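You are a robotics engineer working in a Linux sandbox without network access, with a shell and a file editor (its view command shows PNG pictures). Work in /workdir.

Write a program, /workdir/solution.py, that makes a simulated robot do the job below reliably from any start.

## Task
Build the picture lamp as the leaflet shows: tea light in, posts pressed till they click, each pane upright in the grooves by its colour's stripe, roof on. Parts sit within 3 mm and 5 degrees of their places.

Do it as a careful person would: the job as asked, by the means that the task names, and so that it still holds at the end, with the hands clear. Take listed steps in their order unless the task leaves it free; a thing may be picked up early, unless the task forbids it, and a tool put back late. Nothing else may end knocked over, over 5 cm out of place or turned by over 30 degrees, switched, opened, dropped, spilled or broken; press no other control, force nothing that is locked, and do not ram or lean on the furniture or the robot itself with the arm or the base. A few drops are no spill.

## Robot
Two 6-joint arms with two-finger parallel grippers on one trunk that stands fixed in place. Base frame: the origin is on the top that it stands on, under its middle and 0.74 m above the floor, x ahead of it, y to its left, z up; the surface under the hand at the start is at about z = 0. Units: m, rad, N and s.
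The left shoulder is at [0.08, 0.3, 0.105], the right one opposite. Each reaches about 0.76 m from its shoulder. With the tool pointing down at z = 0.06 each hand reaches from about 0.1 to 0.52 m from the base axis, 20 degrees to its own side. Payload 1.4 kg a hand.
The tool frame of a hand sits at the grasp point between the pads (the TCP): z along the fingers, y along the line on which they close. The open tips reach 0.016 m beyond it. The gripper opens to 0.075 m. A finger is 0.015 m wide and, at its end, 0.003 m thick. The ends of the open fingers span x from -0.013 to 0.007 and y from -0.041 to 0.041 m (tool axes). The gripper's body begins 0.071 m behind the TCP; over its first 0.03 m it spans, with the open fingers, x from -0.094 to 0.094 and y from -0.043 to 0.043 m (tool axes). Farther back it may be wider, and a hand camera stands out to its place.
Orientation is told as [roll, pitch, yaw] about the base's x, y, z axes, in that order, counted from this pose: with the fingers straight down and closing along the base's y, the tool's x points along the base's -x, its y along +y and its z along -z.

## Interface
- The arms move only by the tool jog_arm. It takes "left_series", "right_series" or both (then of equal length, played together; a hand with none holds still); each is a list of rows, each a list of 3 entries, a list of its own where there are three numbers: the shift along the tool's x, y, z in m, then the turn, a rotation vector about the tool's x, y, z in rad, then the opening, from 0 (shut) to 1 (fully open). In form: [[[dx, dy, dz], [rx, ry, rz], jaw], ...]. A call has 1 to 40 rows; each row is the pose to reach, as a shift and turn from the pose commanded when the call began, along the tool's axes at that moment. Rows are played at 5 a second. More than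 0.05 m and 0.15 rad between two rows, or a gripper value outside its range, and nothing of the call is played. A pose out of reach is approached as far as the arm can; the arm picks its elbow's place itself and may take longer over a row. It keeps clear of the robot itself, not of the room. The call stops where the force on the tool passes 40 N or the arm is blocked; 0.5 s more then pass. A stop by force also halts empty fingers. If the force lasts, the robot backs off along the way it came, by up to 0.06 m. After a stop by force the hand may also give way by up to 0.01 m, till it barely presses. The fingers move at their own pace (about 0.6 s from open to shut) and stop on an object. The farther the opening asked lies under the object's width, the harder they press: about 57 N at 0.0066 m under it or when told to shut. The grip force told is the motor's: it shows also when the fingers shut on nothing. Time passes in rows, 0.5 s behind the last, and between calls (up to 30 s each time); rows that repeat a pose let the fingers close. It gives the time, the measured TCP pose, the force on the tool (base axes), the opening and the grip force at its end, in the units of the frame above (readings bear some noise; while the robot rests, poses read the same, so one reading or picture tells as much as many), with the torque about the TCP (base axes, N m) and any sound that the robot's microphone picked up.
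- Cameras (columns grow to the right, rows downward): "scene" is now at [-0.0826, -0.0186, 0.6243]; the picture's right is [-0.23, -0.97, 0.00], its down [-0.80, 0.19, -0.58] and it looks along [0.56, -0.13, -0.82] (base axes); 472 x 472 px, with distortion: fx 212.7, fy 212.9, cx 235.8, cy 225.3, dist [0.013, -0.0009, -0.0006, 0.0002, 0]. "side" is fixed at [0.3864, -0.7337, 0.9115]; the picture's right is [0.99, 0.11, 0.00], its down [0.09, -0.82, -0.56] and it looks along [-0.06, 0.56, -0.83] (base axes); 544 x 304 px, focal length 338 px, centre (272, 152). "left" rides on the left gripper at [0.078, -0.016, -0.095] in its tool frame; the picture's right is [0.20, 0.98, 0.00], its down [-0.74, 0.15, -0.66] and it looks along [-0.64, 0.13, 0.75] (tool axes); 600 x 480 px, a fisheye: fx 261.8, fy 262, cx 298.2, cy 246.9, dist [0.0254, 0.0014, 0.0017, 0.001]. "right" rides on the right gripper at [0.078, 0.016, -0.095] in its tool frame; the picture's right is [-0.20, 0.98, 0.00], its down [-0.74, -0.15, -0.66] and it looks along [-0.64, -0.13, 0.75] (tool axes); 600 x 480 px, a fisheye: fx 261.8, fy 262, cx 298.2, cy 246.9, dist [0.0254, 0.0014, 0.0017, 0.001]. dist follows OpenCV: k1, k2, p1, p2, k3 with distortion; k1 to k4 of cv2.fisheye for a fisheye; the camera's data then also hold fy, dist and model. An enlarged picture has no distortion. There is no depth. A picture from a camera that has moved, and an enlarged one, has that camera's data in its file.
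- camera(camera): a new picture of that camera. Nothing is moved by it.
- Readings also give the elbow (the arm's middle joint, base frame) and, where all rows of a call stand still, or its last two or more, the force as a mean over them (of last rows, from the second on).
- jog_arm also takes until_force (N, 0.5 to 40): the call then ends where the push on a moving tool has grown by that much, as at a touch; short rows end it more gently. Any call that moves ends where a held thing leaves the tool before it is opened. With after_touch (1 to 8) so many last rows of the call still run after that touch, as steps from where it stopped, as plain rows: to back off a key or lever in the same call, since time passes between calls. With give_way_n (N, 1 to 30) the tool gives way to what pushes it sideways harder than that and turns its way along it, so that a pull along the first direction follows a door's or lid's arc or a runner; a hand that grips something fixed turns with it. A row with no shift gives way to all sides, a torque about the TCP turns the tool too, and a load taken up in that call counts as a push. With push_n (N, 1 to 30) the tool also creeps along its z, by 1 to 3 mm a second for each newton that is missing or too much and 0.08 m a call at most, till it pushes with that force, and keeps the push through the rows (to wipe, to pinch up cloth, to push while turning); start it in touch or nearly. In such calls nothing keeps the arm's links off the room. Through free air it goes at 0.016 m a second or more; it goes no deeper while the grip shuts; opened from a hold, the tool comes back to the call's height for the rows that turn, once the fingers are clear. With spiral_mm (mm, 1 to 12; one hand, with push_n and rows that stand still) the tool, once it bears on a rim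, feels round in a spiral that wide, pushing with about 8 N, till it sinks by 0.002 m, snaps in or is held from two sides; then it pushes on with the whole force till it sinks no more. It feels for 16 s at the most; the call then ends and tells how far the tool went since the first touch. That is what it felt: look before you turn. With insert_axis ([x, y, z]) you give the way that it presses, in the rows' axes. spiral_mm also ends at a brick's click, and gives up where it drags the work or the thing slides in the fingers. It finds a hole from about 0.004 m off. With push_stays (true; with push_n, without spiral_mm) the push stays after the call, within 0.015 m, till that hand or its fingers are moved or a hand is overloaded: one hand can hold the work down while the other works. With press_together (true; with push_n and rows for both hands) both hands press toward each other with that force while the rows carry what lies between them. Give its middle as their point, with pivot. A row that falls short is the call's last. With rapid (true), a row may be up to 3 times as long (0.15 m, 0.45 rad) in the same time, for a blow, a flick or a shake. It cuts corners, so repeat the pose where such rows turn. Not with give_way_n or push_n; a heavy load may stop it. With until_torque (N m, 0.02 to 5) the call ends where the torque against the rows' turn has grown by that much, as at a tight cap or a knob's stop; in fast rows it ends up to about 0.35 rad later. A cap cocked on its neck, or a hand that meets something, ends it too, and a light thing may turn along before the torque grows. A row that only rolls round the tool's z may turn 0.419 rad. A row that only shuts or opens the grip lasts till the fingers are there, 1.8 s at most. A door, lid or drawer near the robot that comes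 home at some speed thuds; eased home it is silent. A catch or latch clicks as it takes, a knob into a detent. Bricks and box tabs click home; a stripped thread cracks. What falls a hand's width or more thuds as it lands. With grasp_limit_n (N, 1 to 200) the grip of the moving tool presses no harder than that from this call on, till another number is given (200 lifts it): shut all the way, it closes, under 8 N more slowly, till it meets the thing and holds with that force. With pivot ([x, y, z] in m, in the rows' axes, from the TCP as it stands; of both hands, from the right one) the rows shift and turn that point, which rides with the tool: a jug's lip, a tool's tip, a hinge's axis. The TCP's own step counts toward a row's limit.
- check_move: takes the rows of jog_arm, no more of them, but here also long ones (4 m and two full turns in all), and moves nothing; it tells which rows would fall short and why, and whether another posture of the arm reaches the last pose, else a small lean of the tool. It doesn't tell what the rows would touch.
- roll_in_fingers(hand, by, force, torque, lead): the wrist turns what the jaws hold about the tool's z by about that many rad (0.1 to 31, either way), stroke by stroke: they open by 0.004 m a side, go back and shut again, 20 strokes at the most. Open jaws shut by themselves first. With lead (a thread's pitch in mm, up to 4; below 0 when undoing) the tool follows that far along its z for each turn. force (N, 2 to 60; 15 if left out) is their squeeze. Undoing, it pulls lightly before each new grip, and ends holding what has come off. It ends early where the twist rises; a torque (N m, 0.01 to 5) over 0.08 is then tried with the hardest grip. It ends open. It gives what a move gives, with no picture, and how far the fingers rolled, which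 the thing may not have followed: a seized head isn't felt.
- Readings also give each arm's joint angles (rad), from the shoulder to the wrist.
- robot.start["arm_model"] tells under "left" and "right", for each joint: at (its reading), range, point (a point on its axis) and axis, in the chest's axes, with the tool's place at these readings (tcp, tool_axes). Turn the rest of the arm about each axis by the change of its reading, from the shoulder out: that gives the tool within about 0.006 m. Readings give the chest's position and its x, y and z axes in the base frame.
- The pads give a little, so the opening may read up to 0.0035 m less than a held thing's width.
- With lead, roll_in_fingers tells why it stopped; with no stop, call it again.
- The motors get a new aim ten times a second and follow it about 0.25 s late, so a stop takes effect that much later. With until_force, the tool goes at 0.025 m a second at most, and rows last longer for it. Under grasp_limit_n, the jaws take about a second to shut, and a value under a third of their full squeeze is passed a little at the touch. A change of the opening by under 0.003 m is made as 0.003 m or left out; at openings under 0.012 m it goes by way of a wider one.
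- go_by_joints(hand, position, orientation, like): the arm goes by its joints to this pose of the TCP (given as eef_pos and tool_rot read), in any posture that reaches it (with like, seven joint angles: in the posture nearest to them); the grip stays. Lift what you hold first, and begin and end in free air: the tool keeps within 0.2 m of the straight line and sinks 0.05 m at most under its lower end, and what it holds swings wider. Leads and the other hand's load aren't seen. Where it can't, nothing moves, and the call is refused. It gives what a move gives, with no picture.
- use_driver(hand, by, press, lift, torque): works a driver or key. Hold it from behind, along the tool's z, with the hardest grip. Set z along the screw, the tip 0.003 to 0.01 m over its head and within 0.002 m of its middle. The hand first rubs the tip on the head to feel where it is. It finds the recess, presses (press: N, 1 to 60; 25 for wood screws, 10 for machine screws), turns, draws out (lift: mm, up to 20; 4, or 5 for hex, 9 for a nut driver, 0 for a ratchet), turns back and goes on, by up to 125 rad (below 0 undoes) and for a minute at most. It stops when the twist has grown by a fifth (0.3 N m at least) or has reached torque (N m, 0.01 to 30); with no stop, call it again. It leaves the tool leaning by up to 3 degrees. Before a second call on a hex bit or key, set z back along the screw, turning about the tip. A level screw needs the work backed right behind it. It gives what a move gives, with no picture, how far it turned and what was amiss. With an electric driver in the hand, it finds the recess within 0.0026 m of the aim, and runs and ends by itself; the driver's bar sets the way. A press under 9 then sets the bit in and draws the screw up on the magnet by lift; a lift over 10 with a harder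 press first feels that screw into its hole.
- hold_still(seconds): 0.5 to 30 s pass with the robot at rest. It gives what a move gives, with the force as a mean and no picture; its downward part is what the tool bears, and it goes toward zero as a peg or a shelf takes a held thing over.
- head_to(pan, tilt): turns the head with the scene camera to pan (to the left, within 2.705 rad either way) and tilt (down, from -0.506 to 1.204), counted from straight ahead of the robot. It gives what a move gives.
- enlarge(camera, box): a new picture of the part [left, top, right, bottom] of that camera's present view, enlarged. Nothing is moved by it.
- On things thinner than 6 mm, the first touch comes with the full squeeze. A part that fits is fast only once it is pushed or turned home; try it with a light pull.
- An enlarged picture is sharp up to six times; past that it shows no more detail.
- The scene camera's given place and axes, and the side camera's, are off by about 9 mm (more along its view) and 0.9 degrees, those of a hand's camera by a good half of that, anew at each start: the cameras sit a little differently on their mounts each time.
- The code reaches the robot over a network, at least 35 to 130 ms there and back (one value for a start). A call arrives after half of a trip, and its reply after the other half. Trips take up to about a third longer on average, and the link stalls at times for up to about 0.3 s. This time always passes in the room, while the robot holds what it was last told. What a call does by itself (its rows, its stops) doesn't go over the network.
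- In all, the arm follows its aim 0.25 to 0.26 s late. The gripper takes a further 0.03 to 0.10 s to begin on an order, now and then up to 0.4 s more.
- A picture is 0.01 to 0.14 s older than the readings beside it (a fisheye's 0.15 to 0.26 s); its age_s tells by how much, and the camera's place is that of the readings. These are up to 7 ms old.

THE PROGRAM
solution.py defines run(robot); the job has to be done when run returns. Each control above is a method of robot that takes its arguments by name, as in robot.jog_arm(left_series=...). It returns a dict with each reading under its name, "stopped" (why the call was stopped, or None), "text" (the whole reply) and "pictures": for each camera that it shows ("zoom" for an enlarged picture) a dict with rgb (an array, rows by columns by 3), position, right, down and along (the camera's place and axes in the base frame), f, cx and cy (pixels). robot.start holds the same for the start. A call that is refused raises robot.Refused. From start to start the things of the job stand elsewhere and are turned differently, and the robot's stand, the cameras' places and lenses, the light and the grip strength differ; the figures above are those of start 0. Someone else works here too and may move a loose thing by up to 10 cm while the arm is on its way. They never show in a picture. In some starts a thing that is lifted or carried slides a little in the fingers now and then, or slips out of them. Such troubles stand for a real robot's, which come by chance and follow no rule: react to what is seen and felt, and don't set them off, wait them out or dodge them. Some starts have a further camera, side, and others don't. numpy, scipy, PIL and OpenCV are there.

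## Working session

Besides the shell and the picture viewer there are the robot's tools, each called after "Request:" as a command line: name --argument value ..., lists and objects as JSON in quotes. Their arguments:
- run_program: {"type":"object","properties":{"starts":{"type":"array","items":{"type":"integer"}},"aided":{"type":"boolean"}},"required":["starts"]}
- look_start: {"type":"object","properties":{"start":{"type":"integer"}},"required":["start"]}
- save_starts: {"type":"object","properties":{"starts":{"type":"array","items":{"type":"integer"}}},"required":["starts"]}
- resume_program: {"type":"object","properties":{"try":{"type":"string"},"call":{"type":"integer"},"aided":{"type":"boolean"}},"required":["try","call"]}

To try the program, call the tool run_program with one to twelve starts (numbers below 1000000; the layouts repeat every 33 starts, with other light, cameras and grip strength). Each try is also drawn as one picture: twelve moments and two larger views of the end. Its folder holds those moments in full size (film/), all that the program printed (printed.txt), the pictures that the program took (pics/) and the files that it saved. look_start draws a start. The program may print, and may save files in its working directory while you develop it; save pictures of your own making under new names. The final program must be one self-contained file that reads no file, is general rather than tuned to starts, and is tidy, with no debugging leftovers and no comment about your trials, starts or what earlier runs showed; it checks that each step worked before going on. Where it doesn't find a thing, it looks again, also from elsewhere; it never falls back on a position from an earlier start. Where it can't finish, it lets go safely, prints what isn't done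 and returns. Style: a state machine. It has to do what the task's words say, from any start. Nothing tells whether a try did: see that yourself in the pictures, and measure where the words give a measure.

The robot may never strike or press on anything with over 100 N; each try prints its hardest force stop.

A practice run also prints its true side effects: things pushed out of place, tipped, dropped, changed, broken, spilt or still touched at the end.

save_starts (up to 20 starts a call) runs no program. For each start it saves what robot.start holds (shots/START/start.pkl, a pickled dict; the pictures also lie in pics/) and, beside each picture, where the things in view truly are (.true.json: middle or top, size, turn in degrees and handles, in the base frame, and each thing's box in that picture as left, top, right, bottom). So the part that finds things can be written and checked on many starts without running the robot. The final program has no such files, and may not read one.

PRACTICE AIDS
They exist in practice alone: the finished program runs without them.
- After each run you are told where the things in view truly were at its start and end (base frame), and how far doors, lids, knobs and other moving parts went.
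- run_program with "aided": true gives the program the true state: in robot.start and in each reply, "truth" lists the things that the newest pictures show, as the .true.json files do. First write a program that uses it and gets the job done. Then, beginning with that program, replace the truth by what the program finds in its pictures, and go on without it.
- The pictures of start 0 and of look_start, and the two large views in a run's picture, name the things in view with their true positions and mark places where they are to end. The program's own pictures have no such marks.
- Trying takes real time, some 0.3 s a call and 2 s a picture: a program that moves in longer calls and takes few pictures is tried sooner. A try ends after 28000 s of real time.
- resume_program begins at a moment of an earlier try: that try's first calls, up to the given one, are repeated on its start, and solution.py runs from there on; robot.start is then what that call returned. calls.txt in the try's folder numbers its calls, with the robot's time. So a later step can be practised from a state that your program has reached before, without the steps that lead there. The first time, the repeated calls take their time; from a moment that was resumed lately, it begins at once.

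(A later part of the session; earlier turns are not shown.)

```bash
cd /workdir && cat src/l_job.py
```

```text
# ---------------------------------------------------------------- the job

SOCKETS = [pose(R @ np.array([SOCKET, SOCKET, DECK - PEG]) * MM) for R in QUARTERS]
GROOVES = [pose(R @ np.array([SOCKET, 0, DECK]) * MM, R @ QUARTERS[1]) for R in QUARTERS]
RETRY_PLACES = [(0, 0), (0, 0), (0, 0.8), (0, -0.8), (0.8, 0), (-0.8, 0), (0, 1.6), (0, -1.6)]
MOST_SETBACKS, MOST_TURNS = 8, 8


def holds(arm, kind):
    return -3.6 < arm.opening / MM - kind.width < 2.5 and arm.opening > 0.8 * MM


class Job:
    """The state machine. Each state does one thing, checks it, and gives the next state.

    A state whose check fails raises a Setback, which leads to the state recover.
    """

    def __init__(self, robot):
        self.bench, self.stages, self.plan, self.origin = Bench(robot), [], None, None
        self.home, self.goal_turn, self.turns = None, 0.0, 0
        self.tries, self.setbacks, self.failures = 0, [], collections.Counter()

    # -------- states: getting ready

    def prepare(self):
        """Draws the arms back, and finds where the cameras sit on the hands."""
        for arm in self.bench.arms:
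            yaw = arm.posture[0]
            for way in ([LOOKOUT + YAW * yaw], [PARK + [yaw / 2, 0, 0.15, 0.5, 0, 0], PARK]):
                if arm.finger_fit < 0.85:
                    arm.calibrate()
                arm.sweep([arm.posture, *way])
            if arm.finger_fit < 0.7:
                arm.calibrate()
        return self.survey

    def survey(self):
        bench = self.bench
        bench.survey()
        if not self.stages:
            stripes = [colour for colour in bench.lamp.shape.materials if colour in PANE_COLOURS]
            self.home, self.stages = bench.lamp.T, [
                [Step("tea light", LIGHT_KIND, TEA_LIGHT, pose(UP * DECK * MM), bench.light)],
                [Step(f"post {k + 1}", POST_KIND, POST, seat, bench.posts) for k, seat in enumerate(SOCKETS)],
                [Step(f"{PANE_COLOURS[colour]} pane", PANE_KIND, PANES[colour], seat, bench.panes)
                 for colour, seat in zip(stripes, GROOVES)],
                [Step("roof", ROOF_KIND, ROOF, pose(UP * (DECK - PEG + POST_LENGTH - ROOF_SEAT) * MM), bench.roof)]]
        return self.rethink if any(arm.load for arm in bench.arms) else self.choose

    def choose(self):
        stage = next((stage for stage in self.stages if undone(stage)), None)
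        if stage is None or self.beaten():
            return self.finish
        steps, planner = undone(stage), Planner(self.bench, self.failures)
        if stage[0].kind is PANE_KIND and self.turns < MOST_TURNS:
            pairs = [undone(stage[k::2]) for k in (0, 1)]
            self.goal_turn, steps = planner.arrange(self.stages[1], pairs, heading(inv(self.home) @ self.bench.lamp.T))
            if self.goal_turn:
                self.plan = planner.turning(self.stages[1], 0, self.goal_turn)
                return self.turn_lamp if self.plan.arm in self.bench.belief.sighted else self.take_bearings
        self.plan = planner.first(steps)
        if self.plan is None:
            return self.look_closer
        return self.reach if self.plan.arm in self.bench.belief.sighted else self.take_bearings

    def take_bearings(self):
        """An arm's first look goes to the base, which shows best how far the hand is from its readings."""
        self.bench.overlook([self.plan.arm], self.bench.lamp)
        return self.choose

    def look_closer(self):
        """Measures both ends of a step that seems impossible, since it may hang on a few millimetres."""
        step = undone(sum(self.stages, []))[0]
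        for group in (self.bench.lamp, step.source):
            self.bench.overlook(self.bench.arms, group)
        self.setbacks.append(Setback(f"no arm can bring the {step.name} to its place"))
        return self.choose

    # -------- states: taking a part

    def close_in(self, group, goal, spot):
        """Brings the open hand to just short of a grasp, given in a group's frame; gives the last pictures."""
        arm = self.plan.arm
        arm.jaw = self.plan.step.kind.opening * MM
        self.bench.bring(arm, backed(group.T @ goal, 0.09))
        self.bench.observe(arm, group, radius=0.04)
        arm.go(arm.chain.eased(backed(group.T @ goal, 0.04)))
        return self.bench.observe(arm, group, apply(group.T, spot))

    def take_hold(self, group, goal):
        arm, kind = self.plan.arm, self.plan.step.kind
        arm.go(backed(group.T @ goal, 0.025), group.T @ goal, speed=0.012, until_force=22)
        if norm(gap(group.T @ goal, arm.tool)[:3]) > 1.2 * MM:
            arm.go(group.T @ goal, rest=1)
        arm.set_jaw(0, grasp_limit_n=kind.squeeze)
        if not holds(arm, kind):
            raise Setback(f"the fingers have missed the {self.plan.step.name}")

    def reach(self):
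        plan, source = self.plan, self.plan.source
        part = source.part(plan.name)
        pictures = self.close_in(source, part @ plan.turn @ plan.grip, apply(part, plan.step.shape.box * 1.1))
        if plan.name is not None:
            spread = [0.001, 0.001, 0.0005] + [0.03] * 3
            part, support = self.bench.measure_part(plan.arm, pictures, source, plan.name, spread)
            if support < 0.4:
                self.bench.missing.add(source)
                raise Setback(f"the {plan.step.name} is not seen in the {source.name}")
            source.parts[plan.name] = plan.step.shape, part
        return self.grasp

    def grasp(self):
        plan = self.plan
        arm, source, kind = plan.arm, plan.source, plan.step.kind
        part = source.part(plan.name) @ plan.turn
        self.take_hold(source, part @ plan.grip)
        self.bench.observe(arm, source)
        miss = gap(np.eye(4), inv(arm.tool) @ source.T @ part @ plan.grip)
        arm.load = plan.step.shape, twist(miss * [1, 0, 1, 0, 1, 0], np.zeros(3)) @ inv(plan.grip)
        arm.clicked, arm.touched, self.tries, self.origin = False, False, 0, source.T @ part
        if plan.name is None:
            source.T = None
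        else:
            del source.parts[plan.name]
            self.bench.belief.doubt(source, 0.002, 0.02)
        if source is self.bench.lamp:
            return self.press_home if kind is POST_KIND else self.withdraw
        return self.lift

    def lift(self):
        arm, rise = self.plan.arm, UP * self.plan.step.kind.lift * MM
        arm.go(shifted(arm.tool, rise * 0.7), arm.chain.eased(shifted(arm.tool, rise)), speed=0.015)
        self.check_grip()
        return self.carry

    # -------- states: setting a part

    def check_grip(self):
        if not holds(self.plan.arm, self.plan.step.kind):
            raise Setback(f"the {self.plan.step.name} has slipped out of the fingers")

    def tool_for(self, height, place=(0, 0), tilt=0.0):
        """The tool's pose that holds the part so over its seat."""
        return self.plan.target.T @ self.plan.poised(height, place, tilt) @ inv(self.plan.arm.load[1])

    def offset(self):
        """Where the part's leading corner is from where it belongs, in mm along the seat's axes."""
        plan = self.plan
        return (apply(inv(plan.target.T @ plan.seat) @ plan.arm.held[1], plan.corner) - plan.corner) / MM

    def inset(self):
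        """Where the part is lowered; a little elsewhere after each miss."""
        return np.add(self.plan.step.kind.inset, RETRY_PLACES[self.tries])

    def watch(self, radius=0.0):
        """Looks at the seat and, unless it is hidden deep in there, at the held part; gives the offset."""
        plan, bench = self.plan, self.bench
        self.check_grip()
        spot = apply(plan.arm.held[1], plan.corner + corners([-0.022, -0.022, -0.01], [0.022, 0.022, 0.03]))
        pictures = bench.observe(plan.arm, plan.target, spot, radius=radius)
        seen = self.offset()[2] > plan.entry - 45 and bench.measure_load(plan.arm, pictures)
        if not seen and self.offset()[2] > plan.entry + 5:
            raise Setback(f"the {plan.step.name} is not seen in the fingers")
        return self.offset()

    def sink(self, height, place, tilt, extra):
        """Lowers the part to a height or till it rests; gives the extra way that the joints' friction called for."""
        for _ in range(4):
            self.plan.arm.press([self.tool_for(height - extra, place, tilt)] * 2)
            above = self.offset()[2] - height
            if above < 0.7 or self.plan.arm.force[2] > 6:
                break
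            extra += min(above, 1.2)
        return extra

    def draw_out(self, rise):
        """Lifts the part by stages; tells whether it comes free."""
        stages = np.diff([0, *np.arange(0.008, rise - 0.004, 0.025), rise])
        return not self.plan.arm.clicked and all(map(self.plan.arm.pull, stages))

    def carry(self):
        plan, bench = self.plan, self.bench
        over = plan.entry + 40, plan.step.kind.inset, plan.step.kind.tilt
        bench.bring(plan.arm, bench.vantage(plan.arm, plan.target, self.tool_for(*over)))
        if norm(self.watch(radius=0.04)[:2]) > 15:
            bench.bring(plan.arm, self.tool_for(*over))
        return self.line_up

    def line_up(self):
        plan, kind = self.plan, self.plan.step.kind
        for height in [9] * int(self.offset()[2] > plan.entry + 15) + [2.5] + [2] * 5:
            plan.arm.go(self.tool_for(plan.entry + height, self.inset(), kind.tilt), speed=0.015)
            if abs(plan.place(self.watch()) - self.inset()).max() < kind.aim and height < 3:
                break
        return self.enter

    def enter(self):
        plan, kind = self.plan, self.plan.step.kind
        low, deep = plan.entry - kind.dip, plan.entry - kind.bite
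        extra = self.sink(low, self.inset(), kind.tilt, 0.3)
        miss = np.clip(plan.place(self.watch()) - self.inset(), -3, 3)
        if self.offset()[2] > plan.entry - 0.4:
            return self.withdraw
        wiggle = np.array(kind.wiggle) - np.append(0.6 * miss, 0)
        plan.arm.press([self.tool_for(low - extra - more, place, kind.tilt) for *place, more in wiggle])
        place, height = wiggle[-1, :2], low - wiggle[-1, 2]
        extra = self.sink(height, place, kind.tilt, extra)
        self.watch()
        plan.arm.press([self.tool_for(deep - extra + (height - deep) * share, place * share ** 0.5, kind.tilt * share)
                        for share in (0.85, 0.7, 0.5, 0.3, 0.1, 0)])
        self.sink(deep, (0, 0), 0, extra)
        return self.lower if self.watch()[2] < deep + 0.4 * kind.bite else self.withdraw

    def withdraw(self):
        """Lifts a part that has not gone in. A post that has stood on the rim has shown how far off it truly is."""
        plan, arm = self.plan, self.plan.arm
        above = self.offset()[2] - plan.entry
        if plan.step.kind is POST_KIND and abs(above) < 6:
            ray = unit(arm.held[1][:3, 3] - arm.camera[:3, 3])
            arm.shift_load(ray * -0.7 * above * MM / ray[2])
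        if not self.draw_out(max(9 - above, 6) * MM):
            return self.release
        self.tries += 1
        if self.tries >= len(RETRY_PLACES):
            raise Setback(f"the {plan.step.name} does not go in")
        self.watch()
        return self.line_up

    def lower(self):
        plan = self.plan
        height, stride = plan.entry - plan.step.kind.bite, 8
        while height > 0:
            start, height, stride = height, max(height - stride, 0), min(2 * stride, 32)
            plan.arm.press([self.tool_for(at) for at in np.linspace(start, height, 7)[1:]] + [self.tool_for(height)])
            if self.watch()[2] > height + 5:
                return self.withdraw
        return self.press_home if plan.step.kind is POST_KIND and plan.target is self.bench.lamp else self.set_down

    def press_home(self):
        """Presses a post till it clicks. Without a click, it counts as home only if it holds against a pull."""
        plan, arm = self.plan, self.plan.arm
        for force in range(0, 40, 4):
            if arm.clicked or arm.push((plan.target.T @ plan.seat)[:3, 3], force, 4)["stopped"]:
                break
        arm.follow([arm.aim, self.tool_for(0)], 0.015, touching=True)
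        if not arm.clicked and self.watch()[2] < 3:
            arm.clicked = not arm.pull(0.007)
        return self.release if arm.clicked else self.withdraw

    def set_down(self):
        self.sink(0, (0, 0), 0, 1)
        return self.release

    def let_go(self):
        arm = self.plan.arm
        arm.load = None
        arm.set_jaw(self.plan.step.kind.opening * MM, grasp_limit_n=200)
        arm.go(*(arm.chain.eased(backed(arm.tool, distance)) for distance in (0.03, 0.06)), speed=0.02)
        self.bench.belief.doubt(self.plan.target, 0.002, 0.02)

    def release(self):
        plan, in_lamp = self.plan, self.plan.target is self.bench.lamp
        plan.target.parts[plan.slot] = plan.step.shape, plan.seat
        if plan.step.kind is POST_KIND and plan.arm.clicked:
            plan.step.done, self.setbacks = True, []
        self.let_go()
        return self.inspect if in_lamp and not plan.step.done else self.choose

    def inspect(self):
        """Measures the part that has been set, and takes it up again if it is out of place."""
        plan, step, bench, lamp = self.plan, self.plan.step, self.bench, self.bench.lamp
        sightings = []
        for distance, radius in ((0.06, 0.0), (0.035, 0.03), (0.09, 0.03)):
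            bench.bring(plan.arm, backed(lamp.T @ plan.seat @ plan.grip, distance))
            pictures = bench.observe(plan.arm, lamp, apply(lamp.T @ plan.seat, step.shape.box * 1.1))
            T, support = bench.measure_part(plan.arm, pictures, lamp, step.name, [0.003] * 3 + [0.04] * 3, radius)
            in_place = support > 0.6 and norm(gap(plan.seat, T)[:3]) < 2.8 * MM and lean_of(T) < 0.05
            if in_place and step.kind is not POST_KIND:
                step.done, self.setbacks = True, []
                return self.choose
            sightings.append((T, support))
        T, support = max(sightings, key=lambda sighting: sighting[1])
        if support < 0.5:
            del lamp.parts[step.name]
            self.seek_dropped()
            raise Setback(f"the {step.name} is not seen in its place")
        self.note(Setback(f"the {step.name} does not sit right"))
        if support > 0.6:
            lamp.parts[step.name] = step.shape, T
        self.plan = dataclasses.replace(plan, source=lamp, name=step.name, turn=np.eye(4))
        return self.give_up if self.beaten() else self.reach

    def turn_lamp(self):
        plan, lamp = self.plan, self.bench.lamp
        arm, goal = plan.arm, plan.seat @ plan.grip
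        self.turns += 1
        self.failures["turn"] += 0.25
        self.close_in(lamp, goal, apply(plan.seat, POST.box * 1.1))
        self.take_hold(lamp, goal)
        held = inv(lamp.T) @ arm.tool
        way = [turned(lamp.T, angle) @ held for angle in np.linspace(0, with_play(self.goal_turn), 12)]
        arm.follow(way, speed=0.008, touching=True)
        for _ in range(4):
            short, aim = gap(arm.tool, way[-1]) * [1, 1, 0, 0, 0, 1], arm.aim
            if abs(short[5]) > 0.02:
                arm.press([twist(short * share, aim[:3, 3]) @ aim for share in (0.3, 0.6, 0.9, 0.9)])
        lamp.T = levelled(arm.tool @ inv(held))
        arm.press([twist(gap(arm.aim, arm.tool) * share, arm.aim[:3, 3]) @ arm.aim for share in (0.4, 0.8, 0.8)])
        self.let_go()
        self.bench.observe(arm, lamp, radius=0.012)
        return self.choose

    # -------- states: when something has gone wrong

    def note(self, setback):
        self.setbacks.append(setback)
        if self.plan:
            self.failures[self.plan.step.name, self.plan.arm] += not self.bench.missing
            self.failures[self.plan.step.name, self.plan.arm, id(self.plan.grip)] += 0.5

    def beaten(self, more=0):
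        return len(self.setbacks) >= MOST_SETBACKS + more

    def after(self, setback):
        """The state that follows a setback."""
        self.note(setback)
        return self.report if self.beaten(6) else self.recover

    def recover(self):
        """Gets the hand clear of the work, with its part if it still has one.

        A part that has slipped out right over its seat has probably dropped into it.
        """
        plan, bench = self.plan, self.bench
        arm = bench.out
        if plan and arm is plan.arm:
            if arm.load is None:
                self.let_go()
            elif holds(arm, plan.step.kind):
                if not self.draw_out(max(0.14 - apply(arm.held[1], plan.step.shape.box)[:, 2].min(), 0.005)):
                    return self.release
            elif norm(self.offset()[:2]) < 15 and self.offset()[2] < plan.entry + 50:
                return self.release
            else:
                self.seek_dropped()
                self.let_go()
        if self.beaten():
            return self.give_up
        unchecked = plan and plan.step.name in bench.lamp.parts and not plan.step.done
        if unchecked:
            bench.survey()
        return self.inspect if unchecked else self.survey

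    def seek_dropped(self):
        """Has a dropped part sought where it can be taken from: on the table, or back in its holder."""
        step, free = self.plan.step, self.plan.step.free_slots()
        self.bench.missing.add(step.source)
        if free:
            step.source.parts[min(free)] = step.shape, free[min(free)]

    def aim_at(self, target, seats):
        """Plans to set the part in hand into the best of some seats; tells whether any can be reached."""
        plan, room = self.plan, self.bench.room(self.plan.arm)
        held = dataclasses.replace(plan, grip=inv(plan.arm.load[1]), target=target)
        option = cheapest(seated(dataclasses.replace(held, slot=slot), seat, target.T, room)
                          for slot, seat in seats.items())
        if option.cost < np.inf:
            self.plan = dataclasses.replace(option, grip=plan.grip)
        return option.cost < np.inf

    def rethink(self):
        """Goes on with the part in hand if that still looks possible, else puts it back."""
        plan, bench = self.plan, self.bench
        if plan.target is not bench.lamp or self.tries >= len(RETRY_PLACES) - 2:
            return self.put_back
        self.tries += 2
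        return self.carry if self.aim_at(bench.lamp, {plan.step.name: plan.step.seat}) else self.put_back

    def put_back(self):
        """Sends the part back to where it was. One that cannot stand by itself is rather tried again."""
        step, self.tries = self.plan.step, 0
        free = step.free_slots()
        if self.aim_at(step.source, free):
            return self.carry
        if free and not self.beaten() and self.aim_at(self.bench.lamp, {step.name: step.seat}):
            return self.carry
        return self.lay_down

    def lay_down(self):
        """Stands the part on a free spot of the table, near where it was taken."""
        plan, bench = self.plan, self.bench
        arm, room = plan.arm, bench.room(plan.arm)
        spots = sorted(grid(0.24, 0.03), key=lambda shift: norm(shift[:3, 3]))
        tools = (shifted(turned(levelled(shift @ self.origin), angle), UP * 0.015) @ inv(arm.load[1])
                 for shift in spots for angle in (0, 0.5, -0.5))
        tool = next((T for T in tools if stance_cost(arm.chain, [T], room, arm.balls()) < 1.5), None)
        if tool is None:
            raise Setback(f"there is no room for the {plan.step.name}")
        bench.bring(arm, shifted(tool, UP * 0.02))
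        arm.go(tool)
        arm.follow([tool, shifted(tool, UP * -0.02)], 0.004, until_force=8)
        if not plan.step.source.slots:
            plan.step.source.T = levelled(arm.held[1])
            bench.belief.doubt(plan.step.source, 0.005, 0.05)
        self.let_go()
        return self.choose

    # -------- states: the end

    def give_up(self):
        if any(arm.load for arm in self.bench.arms):
            return self.lay_down if self.beaten(2) else self.put_back
        return self.finish

    def finish(self):
        self.bench.park()
        return self.report

    def report(self):
        left = [step.name for stage in self.stages for step in undone(stage)] if self.stages else ["the whole lamp"]
        reasons = "; ".join(dict.fromkeys(map(str, self.setbacks)))
        print(f"Not done: {', '.join(left)} ({reasons})." if left else "The lamp is built.")


def run(robot):
    job = Job(robot)
    state = job.prepare
    while state:
        try:
            state = state()
        except (Setback, robot.Refused) as setback:
            state = job.after(setback)
```

```bash
cd /workdir && cat src/j_bench.py src/e_survey.py src/h_world.py
```

```text
# ---------------------------------------------------------------- the bench

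PARK, LOOKOUT = np.array([0, -0.6, 1.6, 0.6, 0, 0]), np.array([0, -0.25, 1.75, 1.45, 0, 0])
YAW = np.eye(6)[0]


class Bench:
    """The arms and the things on the table, and the looks that keep track of them."""

    def __init__(self, robot):
        self.robot, self.arms, self.out = robot, [Arm(robot, side) for side in SIDES], None
        self.lamp, self.leaflet = Group("base", base_shape([PAINT] * 4)), Group("leaflet", LEAFLET)
        self.light, self.roof = Group("tea light", TEA_LIGHT), Group("roof", ROOF)
        self.posts = Group("post holder", POST_HOLDER, [pose([x * MM, 0, SLOT_FLOOR * MM]) for x in POST_SLOTS], POST)
        self.panes = Group("pane holder", PANE_HOLDER, [pose([0, y * MM, SLOT_FLOOR * MM]) for y in PANE_SLOTS],
                           PANES[PAINT])
        self.groups = [self.lamp, self.posts, self.panes, self.roof, self.light, self.leaflet]
        self.belief, self.missing = Belief(self.arms, self.groups), set(self.groups)

    def bodies(self, without=None):
        return [body for group in self.groups if group is not without and group.T is not None
                for body in group.bodies()]

    def room(self, arm, without=None, extra=()):
        """What an arm has to keep clear of while the other one is parked."""
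        other = self.arms[1 - self.arms.index(arm)]
        return Room([*self.bodies(without), *extra],
                    arm_balls(other.side, other.chain.forward(PARK), hand_balls(other.side, 75)[-17:]))

    def bring(self, arm, T):
        """Takes an arm's tool to a pose, once the other arm is out of the way."""
        if self.out is not arm:
            self.park()
        self.out = arm
        arm.travel(arm.chain.joints(arm.chain.eased(T)), self.room(arm))

    def park(self):
        if self.out is not None:
            self.out.travel(PARK, self.room(self.out))
        self.out = None

    def overlook(self, arms, group):
        """Measures a group from where the camera of one of some arms has all of it in view."""
        rooms = {arm: self.room(arm) for arm in arms}
        stances = [(group.T @ grip(tilt, 190, -back, yaw), abs(tilt - 25) / 30)
                   for tilt, back in ((10, 30), (25, 50), (35, 90), (45, 150)) for yaw in range(0, 360, 20)]
        _, arm, T = min(((cost + stance_cost(arm.chain, [T], rooms[arm], arm.balls()), arm, T)
                         for arm in arms for T, cost in stances), key=lambda option: option[0])
        if group is not self.lamp and arm not in self.belief.sighted:
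            self.overlook([arm], self.lamp)
        self.bring(arm, T)
        self.observe(arm, group, radius=0.04)

    def vantage(self, arm, group, T):
        """The tool pose nearest to a given one from which an arm's camera sees much of a group past the load."""
        room, (firm, loose) = self.room(arm), group.split()

        def seen(tool):
            camera = tool @ arm.mount
            points = Edges(firm, camera[:3, 3], moved(arm.bodies(), tool) + loose).points
            return arm.lens.contains(arm.lens.pixels(apply(inv(camera), points)), 10).sum()

        others = [shift @ T for shift in sorted(grid(0.1, 0.05), key=lambda shift: norm(shift[:3, 3]))[1:]]
        tools = [T] + [tool for tool in others if stance_cost(arm.chain, [tool], room, arm.balls()) < 1.5
                       and room.spare(arm.side, tool, arm.balls()) > 0.02]
        counts = np.array([seen(tool) for tool in tools])
        return tools[np.argmax(counts >= 0.4 * counts.max())]

    def views(self):
        """Pictures of the table from one place after another, each with how good a match will do by then."""
        self.park()
        for pan, enough in ((0.0, SURE), (0.5, SURE), (-0.5, 0.48)):
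            self.robot.head_to(pan=pan, tilt=HEAD_TILT)
            yield overview(self.robot, "scene"), enough
        if "side" in self.robot.start["pictures"]:
            yield overview(self.robot, "side"), 0.48
        for arm, yaw in itertools.product(self.arms, (-0.6, 0.0, 0.6)):
            if arm.load is None:
                self.bring(arm, arm.chain.forward(LOOKOUT + YAW * yaw))
                picture = arm.picture()
                picture.T = arm.camera
                yield picture, 0.48
        self.robot.head_to(pan=0.0, tilt=HEAD_TILT)
        yield overview(self.robot, "scene"), 0.38

    def credence(self, group, T):
        """A group is likeliest to be where it last stood, and cannot be inside another."""
        if group.T is not None and norm((T - group.T)[:2, 3]) < 0.02:
            return 1.4
        others = Room([body for other in self.groups if other.T is not None and other not in {group, *self.missing}
                       for body in other.bodies()])
        core = apply(levelled(T), group.shape.faces[:, :3] * [0.6, 0.6, 0] + UP * 0.01)
        return float(others.clearance(specks(core)) > -0.005)

    def survey(self):
        """Seeks the missing groups all over the table, and notes which of the others have been moved."""
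        finds = {group: (0.0,) for group in self.groups if group in self.missing or group.T is not None}
        for count, (picture, enough) in enumerate(self.views()):
            for group in (group for group in finds if finds[group][0] <= SURE):
                screens = [body for other, (merit, *found) in finds.items() if merit > SURE
                           for body in moved(other.contents(), found[1])]
                merit, T = find(picture, group.contents(), screens, group.T, functools.partial(self.credence, group))
                if merit > finds[group][0]:
                    finds[group] = merit, picture, T, screens
            if all(finds[group][0] > enough or (group is self.leaflet and count >= 2) for group in self.missing):
                break
        placed = [group for group, (merit, *found) in finds.items()
                  if merit > enough and (group in self.missing or norm((found[1] - group.T)[:2, 3]) > 0.04)]
        for group in placed:
            group.take_stock(*finds[group][1:])
            group.T = levelled(finds[group][2])
        if placed:
            self.belief.renew(placed)
        self.missing -= {*placed, self.leaflet}
        if self.missing:
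            raise Setback(f"the {' and the '.join(group.name for group in self.missing)} cannot be found")

    def locate(self, arm, group, picture, screens, radius):
        """The motion that takes a group to where a wide picture shows it, within a radius."""
        turns = (0,) if group is self.light else np.linspace(-3.5, 3.5, 5) * radius
        levels = (0,) if arm in self.belief.sighted else np.linspace(-0.02, 0.02, 5)
        motion, _ = sweep(picture, arm.camera, group.bodies(), group.T[:3, 3], radius, 0.002, turns, screens, levels)
        return Fit([picture], arm.camera, moved(group.bodies(), motion), [0.01] * 3 + [0.04] * 3, screens,
                   COARSE).motion @ motion

    def observe(self, arm, group, *spots, radius=0.0):
        """Measures a group with an arm's camera, and seeks it farther off where it is not as expected.

        spots: sets of points to be looked at closely. Gives the pictures.
        """
        self.belief.age(arm)
        pictures = [arm.picture()] + [arm.picture(spot) for spot in spots]
        screens = moved(arm.bodies(), arm.tool) + self.bodies(group)
        best = 0.0, None, None
        for reach in dict.fromkeys((radius, 0.0, 0.012, 0.04)):
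            motion = self.locate(arm, group, pictures[0], screens, reach) if reach else np.eye(4)
            firm, loose = (moved(bodies, motion) for bodies in group.split())
            fit = Fit(pictures, arm.camera, firm, [0.004] * 3 + [0.025] * 3, screens + loose)
            seen = fit.motion @ motion @ group.T
            standing = abs(seen[2, 3]) < 0.012 and lean_of(seen) < 0.08 or arm not in self.belief.sighted
            if standing and fit.count > 25 and fit.support > best[0] + 0.03:
                best = fit.support, seen, fit
            if best[0] >= 0.75:
                break
        support, seen, fit = best
        if support < max(0.55, group.clarity - 0.12 if radius > 0.02 else 0):
            self.missing.add(group)
            group.clarity = 0.0
            raise Setback(f"the {group.name} is not where it was")
        if radius > 0.02 and group.slots:
            group.clarity = support
        self.belief.update(arm, group, seen, fit.centre, fit.information)
        return pictures

    def measure_part(self, arm, pictures, group, name, spread, radius=0.0):
        """Measures one part within its group; gives its pose in the group's frame and the fit's support.

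        The part may lean any way in its slot, or lie anywhere within a radius, so the fit has several starts.
        """
        shape, T = group.parts[name][0], group.T @ group.part(name)
        screens = moved(arm.bodies(), arm.tool) + group.bodies(name) + self.bodies(group)
        starts = [T] + [T @ twist(np.append(np.zeros(3), R[0] * 0.045), UP * 10 * MM) for R in QUARTERS]
        if radius:
            starts.append(sweep(pictures[0], arm.camera, [(shape, T)], T[:3, 3], radius, 0.002,
                                np.linspace(-0.3, 0.3, 13), screens, (0, 0.004, 0.008))[0] @ T)
        results = []
        for start in starts:
            fit = Fit(pictures, arm.camera, [(shape, start)], spread, screens, FINE, start[:3, :3], start[:3, 3])
            results.append((inv(group.T) @ fit.motion @ start, fit.support - 0.04 * (start is not T)))
        return max(results, key=lambda result: result[1])

    def measure_load(self, arm, pictures):
        """Measures how the part sits in the fingers, with one more picture of its top; tells whether it is seen."""
        shape, T = arm.held
        top = min(apply(T, [vertex for vertex in shape.vertices if vertex[2] > shape.high[2] - MM]),
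                  key=lambda point: norm(point - arm.camera[:3, 3]))
        pictures = pictures + [arm.picture(top + corners([-0.01, -0.01, -0.022], [0.01, 0.01, 0.006]))]
        screens = moved(arm.bodies(with_load=False), arm.tool) + self.bodies()
        merit, seat = fit_held(pictures, arm.camera, arm.tool, *arm.load, screens, arm.touched)
        if merit > 0.4:
            arm.load, arm.touched = (shape, seat), False
        return merit > 0.4
# ---------------------------------------------------------------- finding things on the table

HEAD_TILT, SURE = 0.95, 0.55


def stitched(tiles):
    """One picture made of enlarged ones that were taken from the same place."""
    f = tiles[len(tiles) // 2]["f"]
    spans = np.array([(np.array([[0, 0], tile["rgb"].shape[1::-1]]) - [tile["cx"], tile["cy"]]) * f / tile["f"]
                      for tile in tiles])
    low = spans[:, 0].min(0)
    size = tuple((spans[:, 1].max(0) - low).astype(int).tolist())
    rgb = np.zeros((*size[::-1], 3), np.uint8)
    for tile, span in zip(tiles, spans):
        scale = f / tile["f"]
        warp = np.column_stack([np.eye(2) * scale, span[0] - low + (scale - 1) / 2])
        cv2.warpAffine(tile["rgb"], warp, size, rgb, borderMode=cv2.BORDER_TRANSPARENT)
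    return {**tiles[0], "rgb": rgb, "f": f, "fy": f, "cx": -low[0], "cy": -low[1]}


def overview(robot, camera):
    """A sharp picture of the table from a camera that is not on a hand."""
    size = np.tile(robot.start["pictures"][camera]["rgb"].shape[1::-1], 2) - 1
    tops = (0.128, 0.457) if camera == "scene" else (0, 0.329, 0.658)
    boxes = [np.array([left, top, left + 0.342, top + 0.342]) * size for top in tops for left in (0, 0.329, 0.658)]
    data = stitched([robot.enlarge(camera=camera, box=box.round().astype(int).tolist())["pictures"]["zoom"]
                     for box in boxes])
    return Picture(data, table_colour(data["rgb"]))


def likely_places(picture, bodies):
    """The places where all the colours of some bodies gather, ringed by the table's grey; the likeliest first."""
    step = 0.004
    table = np.stack(np.meshgrid(np.arange(-0.1, 0.85, step), np.arange(-0.9, 0.9, step), 0), -1)[:, :, 0]
    points = np.vstack([apply(T, shape.faces[:, :3]) for shape, T in bodies])
    materials = np.concatenate([shape.faces[:, 6] for shape, _ in bodies]).astype(int)
    materials[np.isin(materials, list(PANE_COLOURS))] = PAINT

    def density(material, height, radius):
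        like, inside = picture.likeness(apply(inv(picture.T), table + UP * height), material)
        return cv2.GaussianBlur(np.where(inside, like, 0.7 * (material == LIGHT)), (0, 0), radius / step)

    merit = np.clip(2 * density(LIGHT, 0, 0.1) - density(LIGHT, 0, 0.07), 0, 1) ** 2
    for material in set(materials) - {LIGHT}:
        height, radius = points[materials == material, 2].mean(), norm(points[materials == material].std(0))
        merit *= np.maximum(density(material, height, 0.7 * radius) - density(material, height, 1.8 * radius), 0.001)
    for _ in range(10):
        place = table[np.unravel_index(merit.argmax(), merit.shape)]
        merit[norm(table - place) < 0.05] = -1
        yield place


def resemblance(picture, bodies, screens):
    """From 0 to 1, how well a picture shows the colours of some bodies."""
    return Pattern(bodies, picture.T[:3, 3], screens).scores(picture, picture.T, np.eye(4)[None])[0]


def find(picture, bodies, screens, last, credence):
    """Seeks some bodies, given in a frame that stands on the table, first near that frame's last pose.

    Gives how well they fit, weighed by the credence of that pose, and the frame's pose.
    """
    camera, best = picture.T, (0.0, None)
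    for place in itertools.chain([] if last is None else [last[:3, 3]], likely_places(picture, bodies)):
        T = pose(place)
        for radius, step, turns in ((0.04, 0.005, range(0, 360, 12)), (0.008, 0.002, range(-6, 7, 3))):
            T = sweep(picture, camera, moved(bodies, T), T[:3, 3], radius, step, np.radians(turns), screens)[0] @ T
        fit = Fit([picture], camera, moved(bodies, T), [0.008] * 3 + [0.012, 0.012, 0.05], screens, (6, 4, 2.5, 2))
        T = fit.motion @ T
        merit = resemblance(picture, moved(bodies, T), screens) * fit.support * min(fit.count / 50, 1) * credence(T)
        if merit > best[0]:
            best = merit, T
        if best[0] > SURE:
            break
    return best
# ---------------------------------------------------------------- what is known

class Group:
    """A thing that stands on the table, with the parts that it holds, each as shape and pose in its frame.

    slots: the poses that its parts may have. clarity: how well a hand's camera is expected to make it out.
    """

    def __init__(self, name, shape, slots=(), part=None):
        self.name, self.shape, self.slots, self.T, self.clarity = name, shape, slots, None, 0.0
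        self.parts = {slot: (part, T) for slot, T in enumerate(slots)}

    def contents(self, without=None):
        """Its bodies in its own frame."""
        return [(self.shape, np.eye(4))] + [part for name, part in self.parts.items() if name != without]

    def bodies(self, without=None):
        return moved(self.contents(without), self.T)

    def part(self, name):
        """The pose of one of its parts, or of itself."""
        return np.eye(4) if name is None else self.parts[name][1]

    def take_stock(self, picture, T, screens):
        """Reads from a picture that shows the group at a pose which part is in which slot, and the stripes' colours."""
        shapes = [shape for shape, _ in self.parts.values()]
        if PANES[PAINT] in shapes:
            shapes = [PANES[colour] for colour in PANE_COLOURS]
        if self.slots:
            options = ({slot: (shape, self.slots[slot]) for slot, shape in zip(order, shapes)}
                       for order in itertools.permutations(range(len(self.slots)), len(shapes)))
            self.parts = max(options, key=lambda parts: resemblance(
                picture, [(self.shape, T), *moved(parts.values(), T)], screens))
        if PAINT in self.shape.materials:
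            self.shape = max(map(base_shape, itertools.permutations(PANE_COLOURS)),
                             key=lambda shape: resemblance(picture, [(shape, T)], screens))

    def split(self):
        """The bodies that are rigid with the group, and those that have play in it."""
        firm = [shape is self.shape or (shape is POST and self.shape is not POST_HOLDER) for shape, _ in self.bodies()]
        return tuple([body for body, flag in zip(self.bodies(), firm) if flag == wanted] for wanted in (True, False))


class Belief:
    """A Kalman filter over the errors of both arms and the places of the groups."""

    OFFSETS = np.array([0.013, 0.012, 0.016, 0.055, 0.04, 0.05])
    SLOP = np.array([0.002] * 3 + [0.008] * 3)

    def __init__(self, arms, groups):
        self.index = {arm: slice(12 * k, 12 * k + 12) for k, arm in enumerate(arms)}
        self.index.update({group: slice(24 + 3 * k, 27 + 3 * k) for k, group in enumerate(groups)})
        self.P = np.diag(np.concatenate([self.OFFSETS, self.SLOP] * 2 + [[0, 0, 0]] * len(groups)) ** 2)
        self.last, self.sighted = {arm: arm.posture for arm in arms}, set()

    def doubt(self, group, shift, turn):
        """Notes that a group may have moved."""
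        part = self.index[group]
        self.P[part, part] += np.diag([shift, shift, turn]) ** 2

    def renew(self, groups):
        """Notes that some groups have been placed by one camera from afar, with an error that they share."""
        used = np.r_[tuple(self.index[group] for group in groups)]
        self.P[used], self.P[:, used] = 0, 0
        self.P[np.ix_(used, used)] = np.tile(np.diag([0.011, 0.011, 0.015]) ** 2, (len(groups),) * 2)
        for group in groups:
            self.doubt(group, 0.005, 0.025)

    def unsettle(self, arm):
        """Notes that a load may have bent an arm."""
        part = slice(self.index[arm].start + 6, self.index[arm].stop)
        self.P[part, part] += np.diag(self.SLOP ** 2)

    def age(self, arm):
        """The farther an arm has moved since its last look, the less its local error still holds."""
        keep = np.exp(-norm(arm.posture - self.last[arm]) / 1.5 - 0.01)
        part = slice(self.index[arm].start + 6, self.index[arm].stop)
        self.P[part] *= keep
        self.P[:, part] *= keep
        self.P[part, part] += np.diag(self.SLOP ** 2) * (1 - keep ** 2)
        arm.errors[6:] *= keep
        self.last[arm] = arm.posture

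    def update(self, arm, group, seen, centre, information):
        """Takes in that the arm's camera has seen the group at a pose, with that information about the centre."""
        relative, anchor = inv(arm.tool) @ seen, apply(inv(seen), centre)

        def miss(x):
            placed = twist(np.array([*x[12:14], 0, 0, 0, x[14]]), group.T[:3, 3]) @ group.T
            return gap(placed @ pose(anchor),
                       arm.true_pose(arm.reading, arm.errors + x[:12]) @ relative @ pose(anchor))

        noise = np.linalg.inv(information + np.eye(6)) + np.diag([1e-4] * 3 + [1e-3] * 3) ** 2
        used = np.r_[self.index[arm], self.index[group]]
        x, H = np.zeros(len(self.P)), np.zeros((6, len(self.P)))
        for attempt in range(4):
            now = miss(x[used])
            H[:, used] = np.stack([miss(x[used] + step) - now for step in np.eye(15) * 1e-6], 1) / 1e-6
            if attempt == 0 and now @ np.linalg.solve(H @ self.P @ H.T + noise, now) > 30:
                self.doubt(group, norm(now[:2]), abs(now[5]))
                self.unsettle(arm)
            S, surprise = H @ self.P @ H.T + noise, H @ x - now
            gain = self.P @ H.T @ np.linalg.inv(S)
            x = gain @ surprise
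        self.P = self.P - gain @ S @ gain.T
        self.sighted.add(arm)
        for thing, part in self.index.items():
            if isinstance(thing, Arm):
                thing.errors = thing.errors + x[part]
            elif thing.T is not None:
                thing.T = twist(np.array([*x[part][:2], 0, 0, 0, x[part][2]]), thing.T[:3, 3]) @ thing.T
        return surprise @ np.linalg.solve(S, surprise)
```

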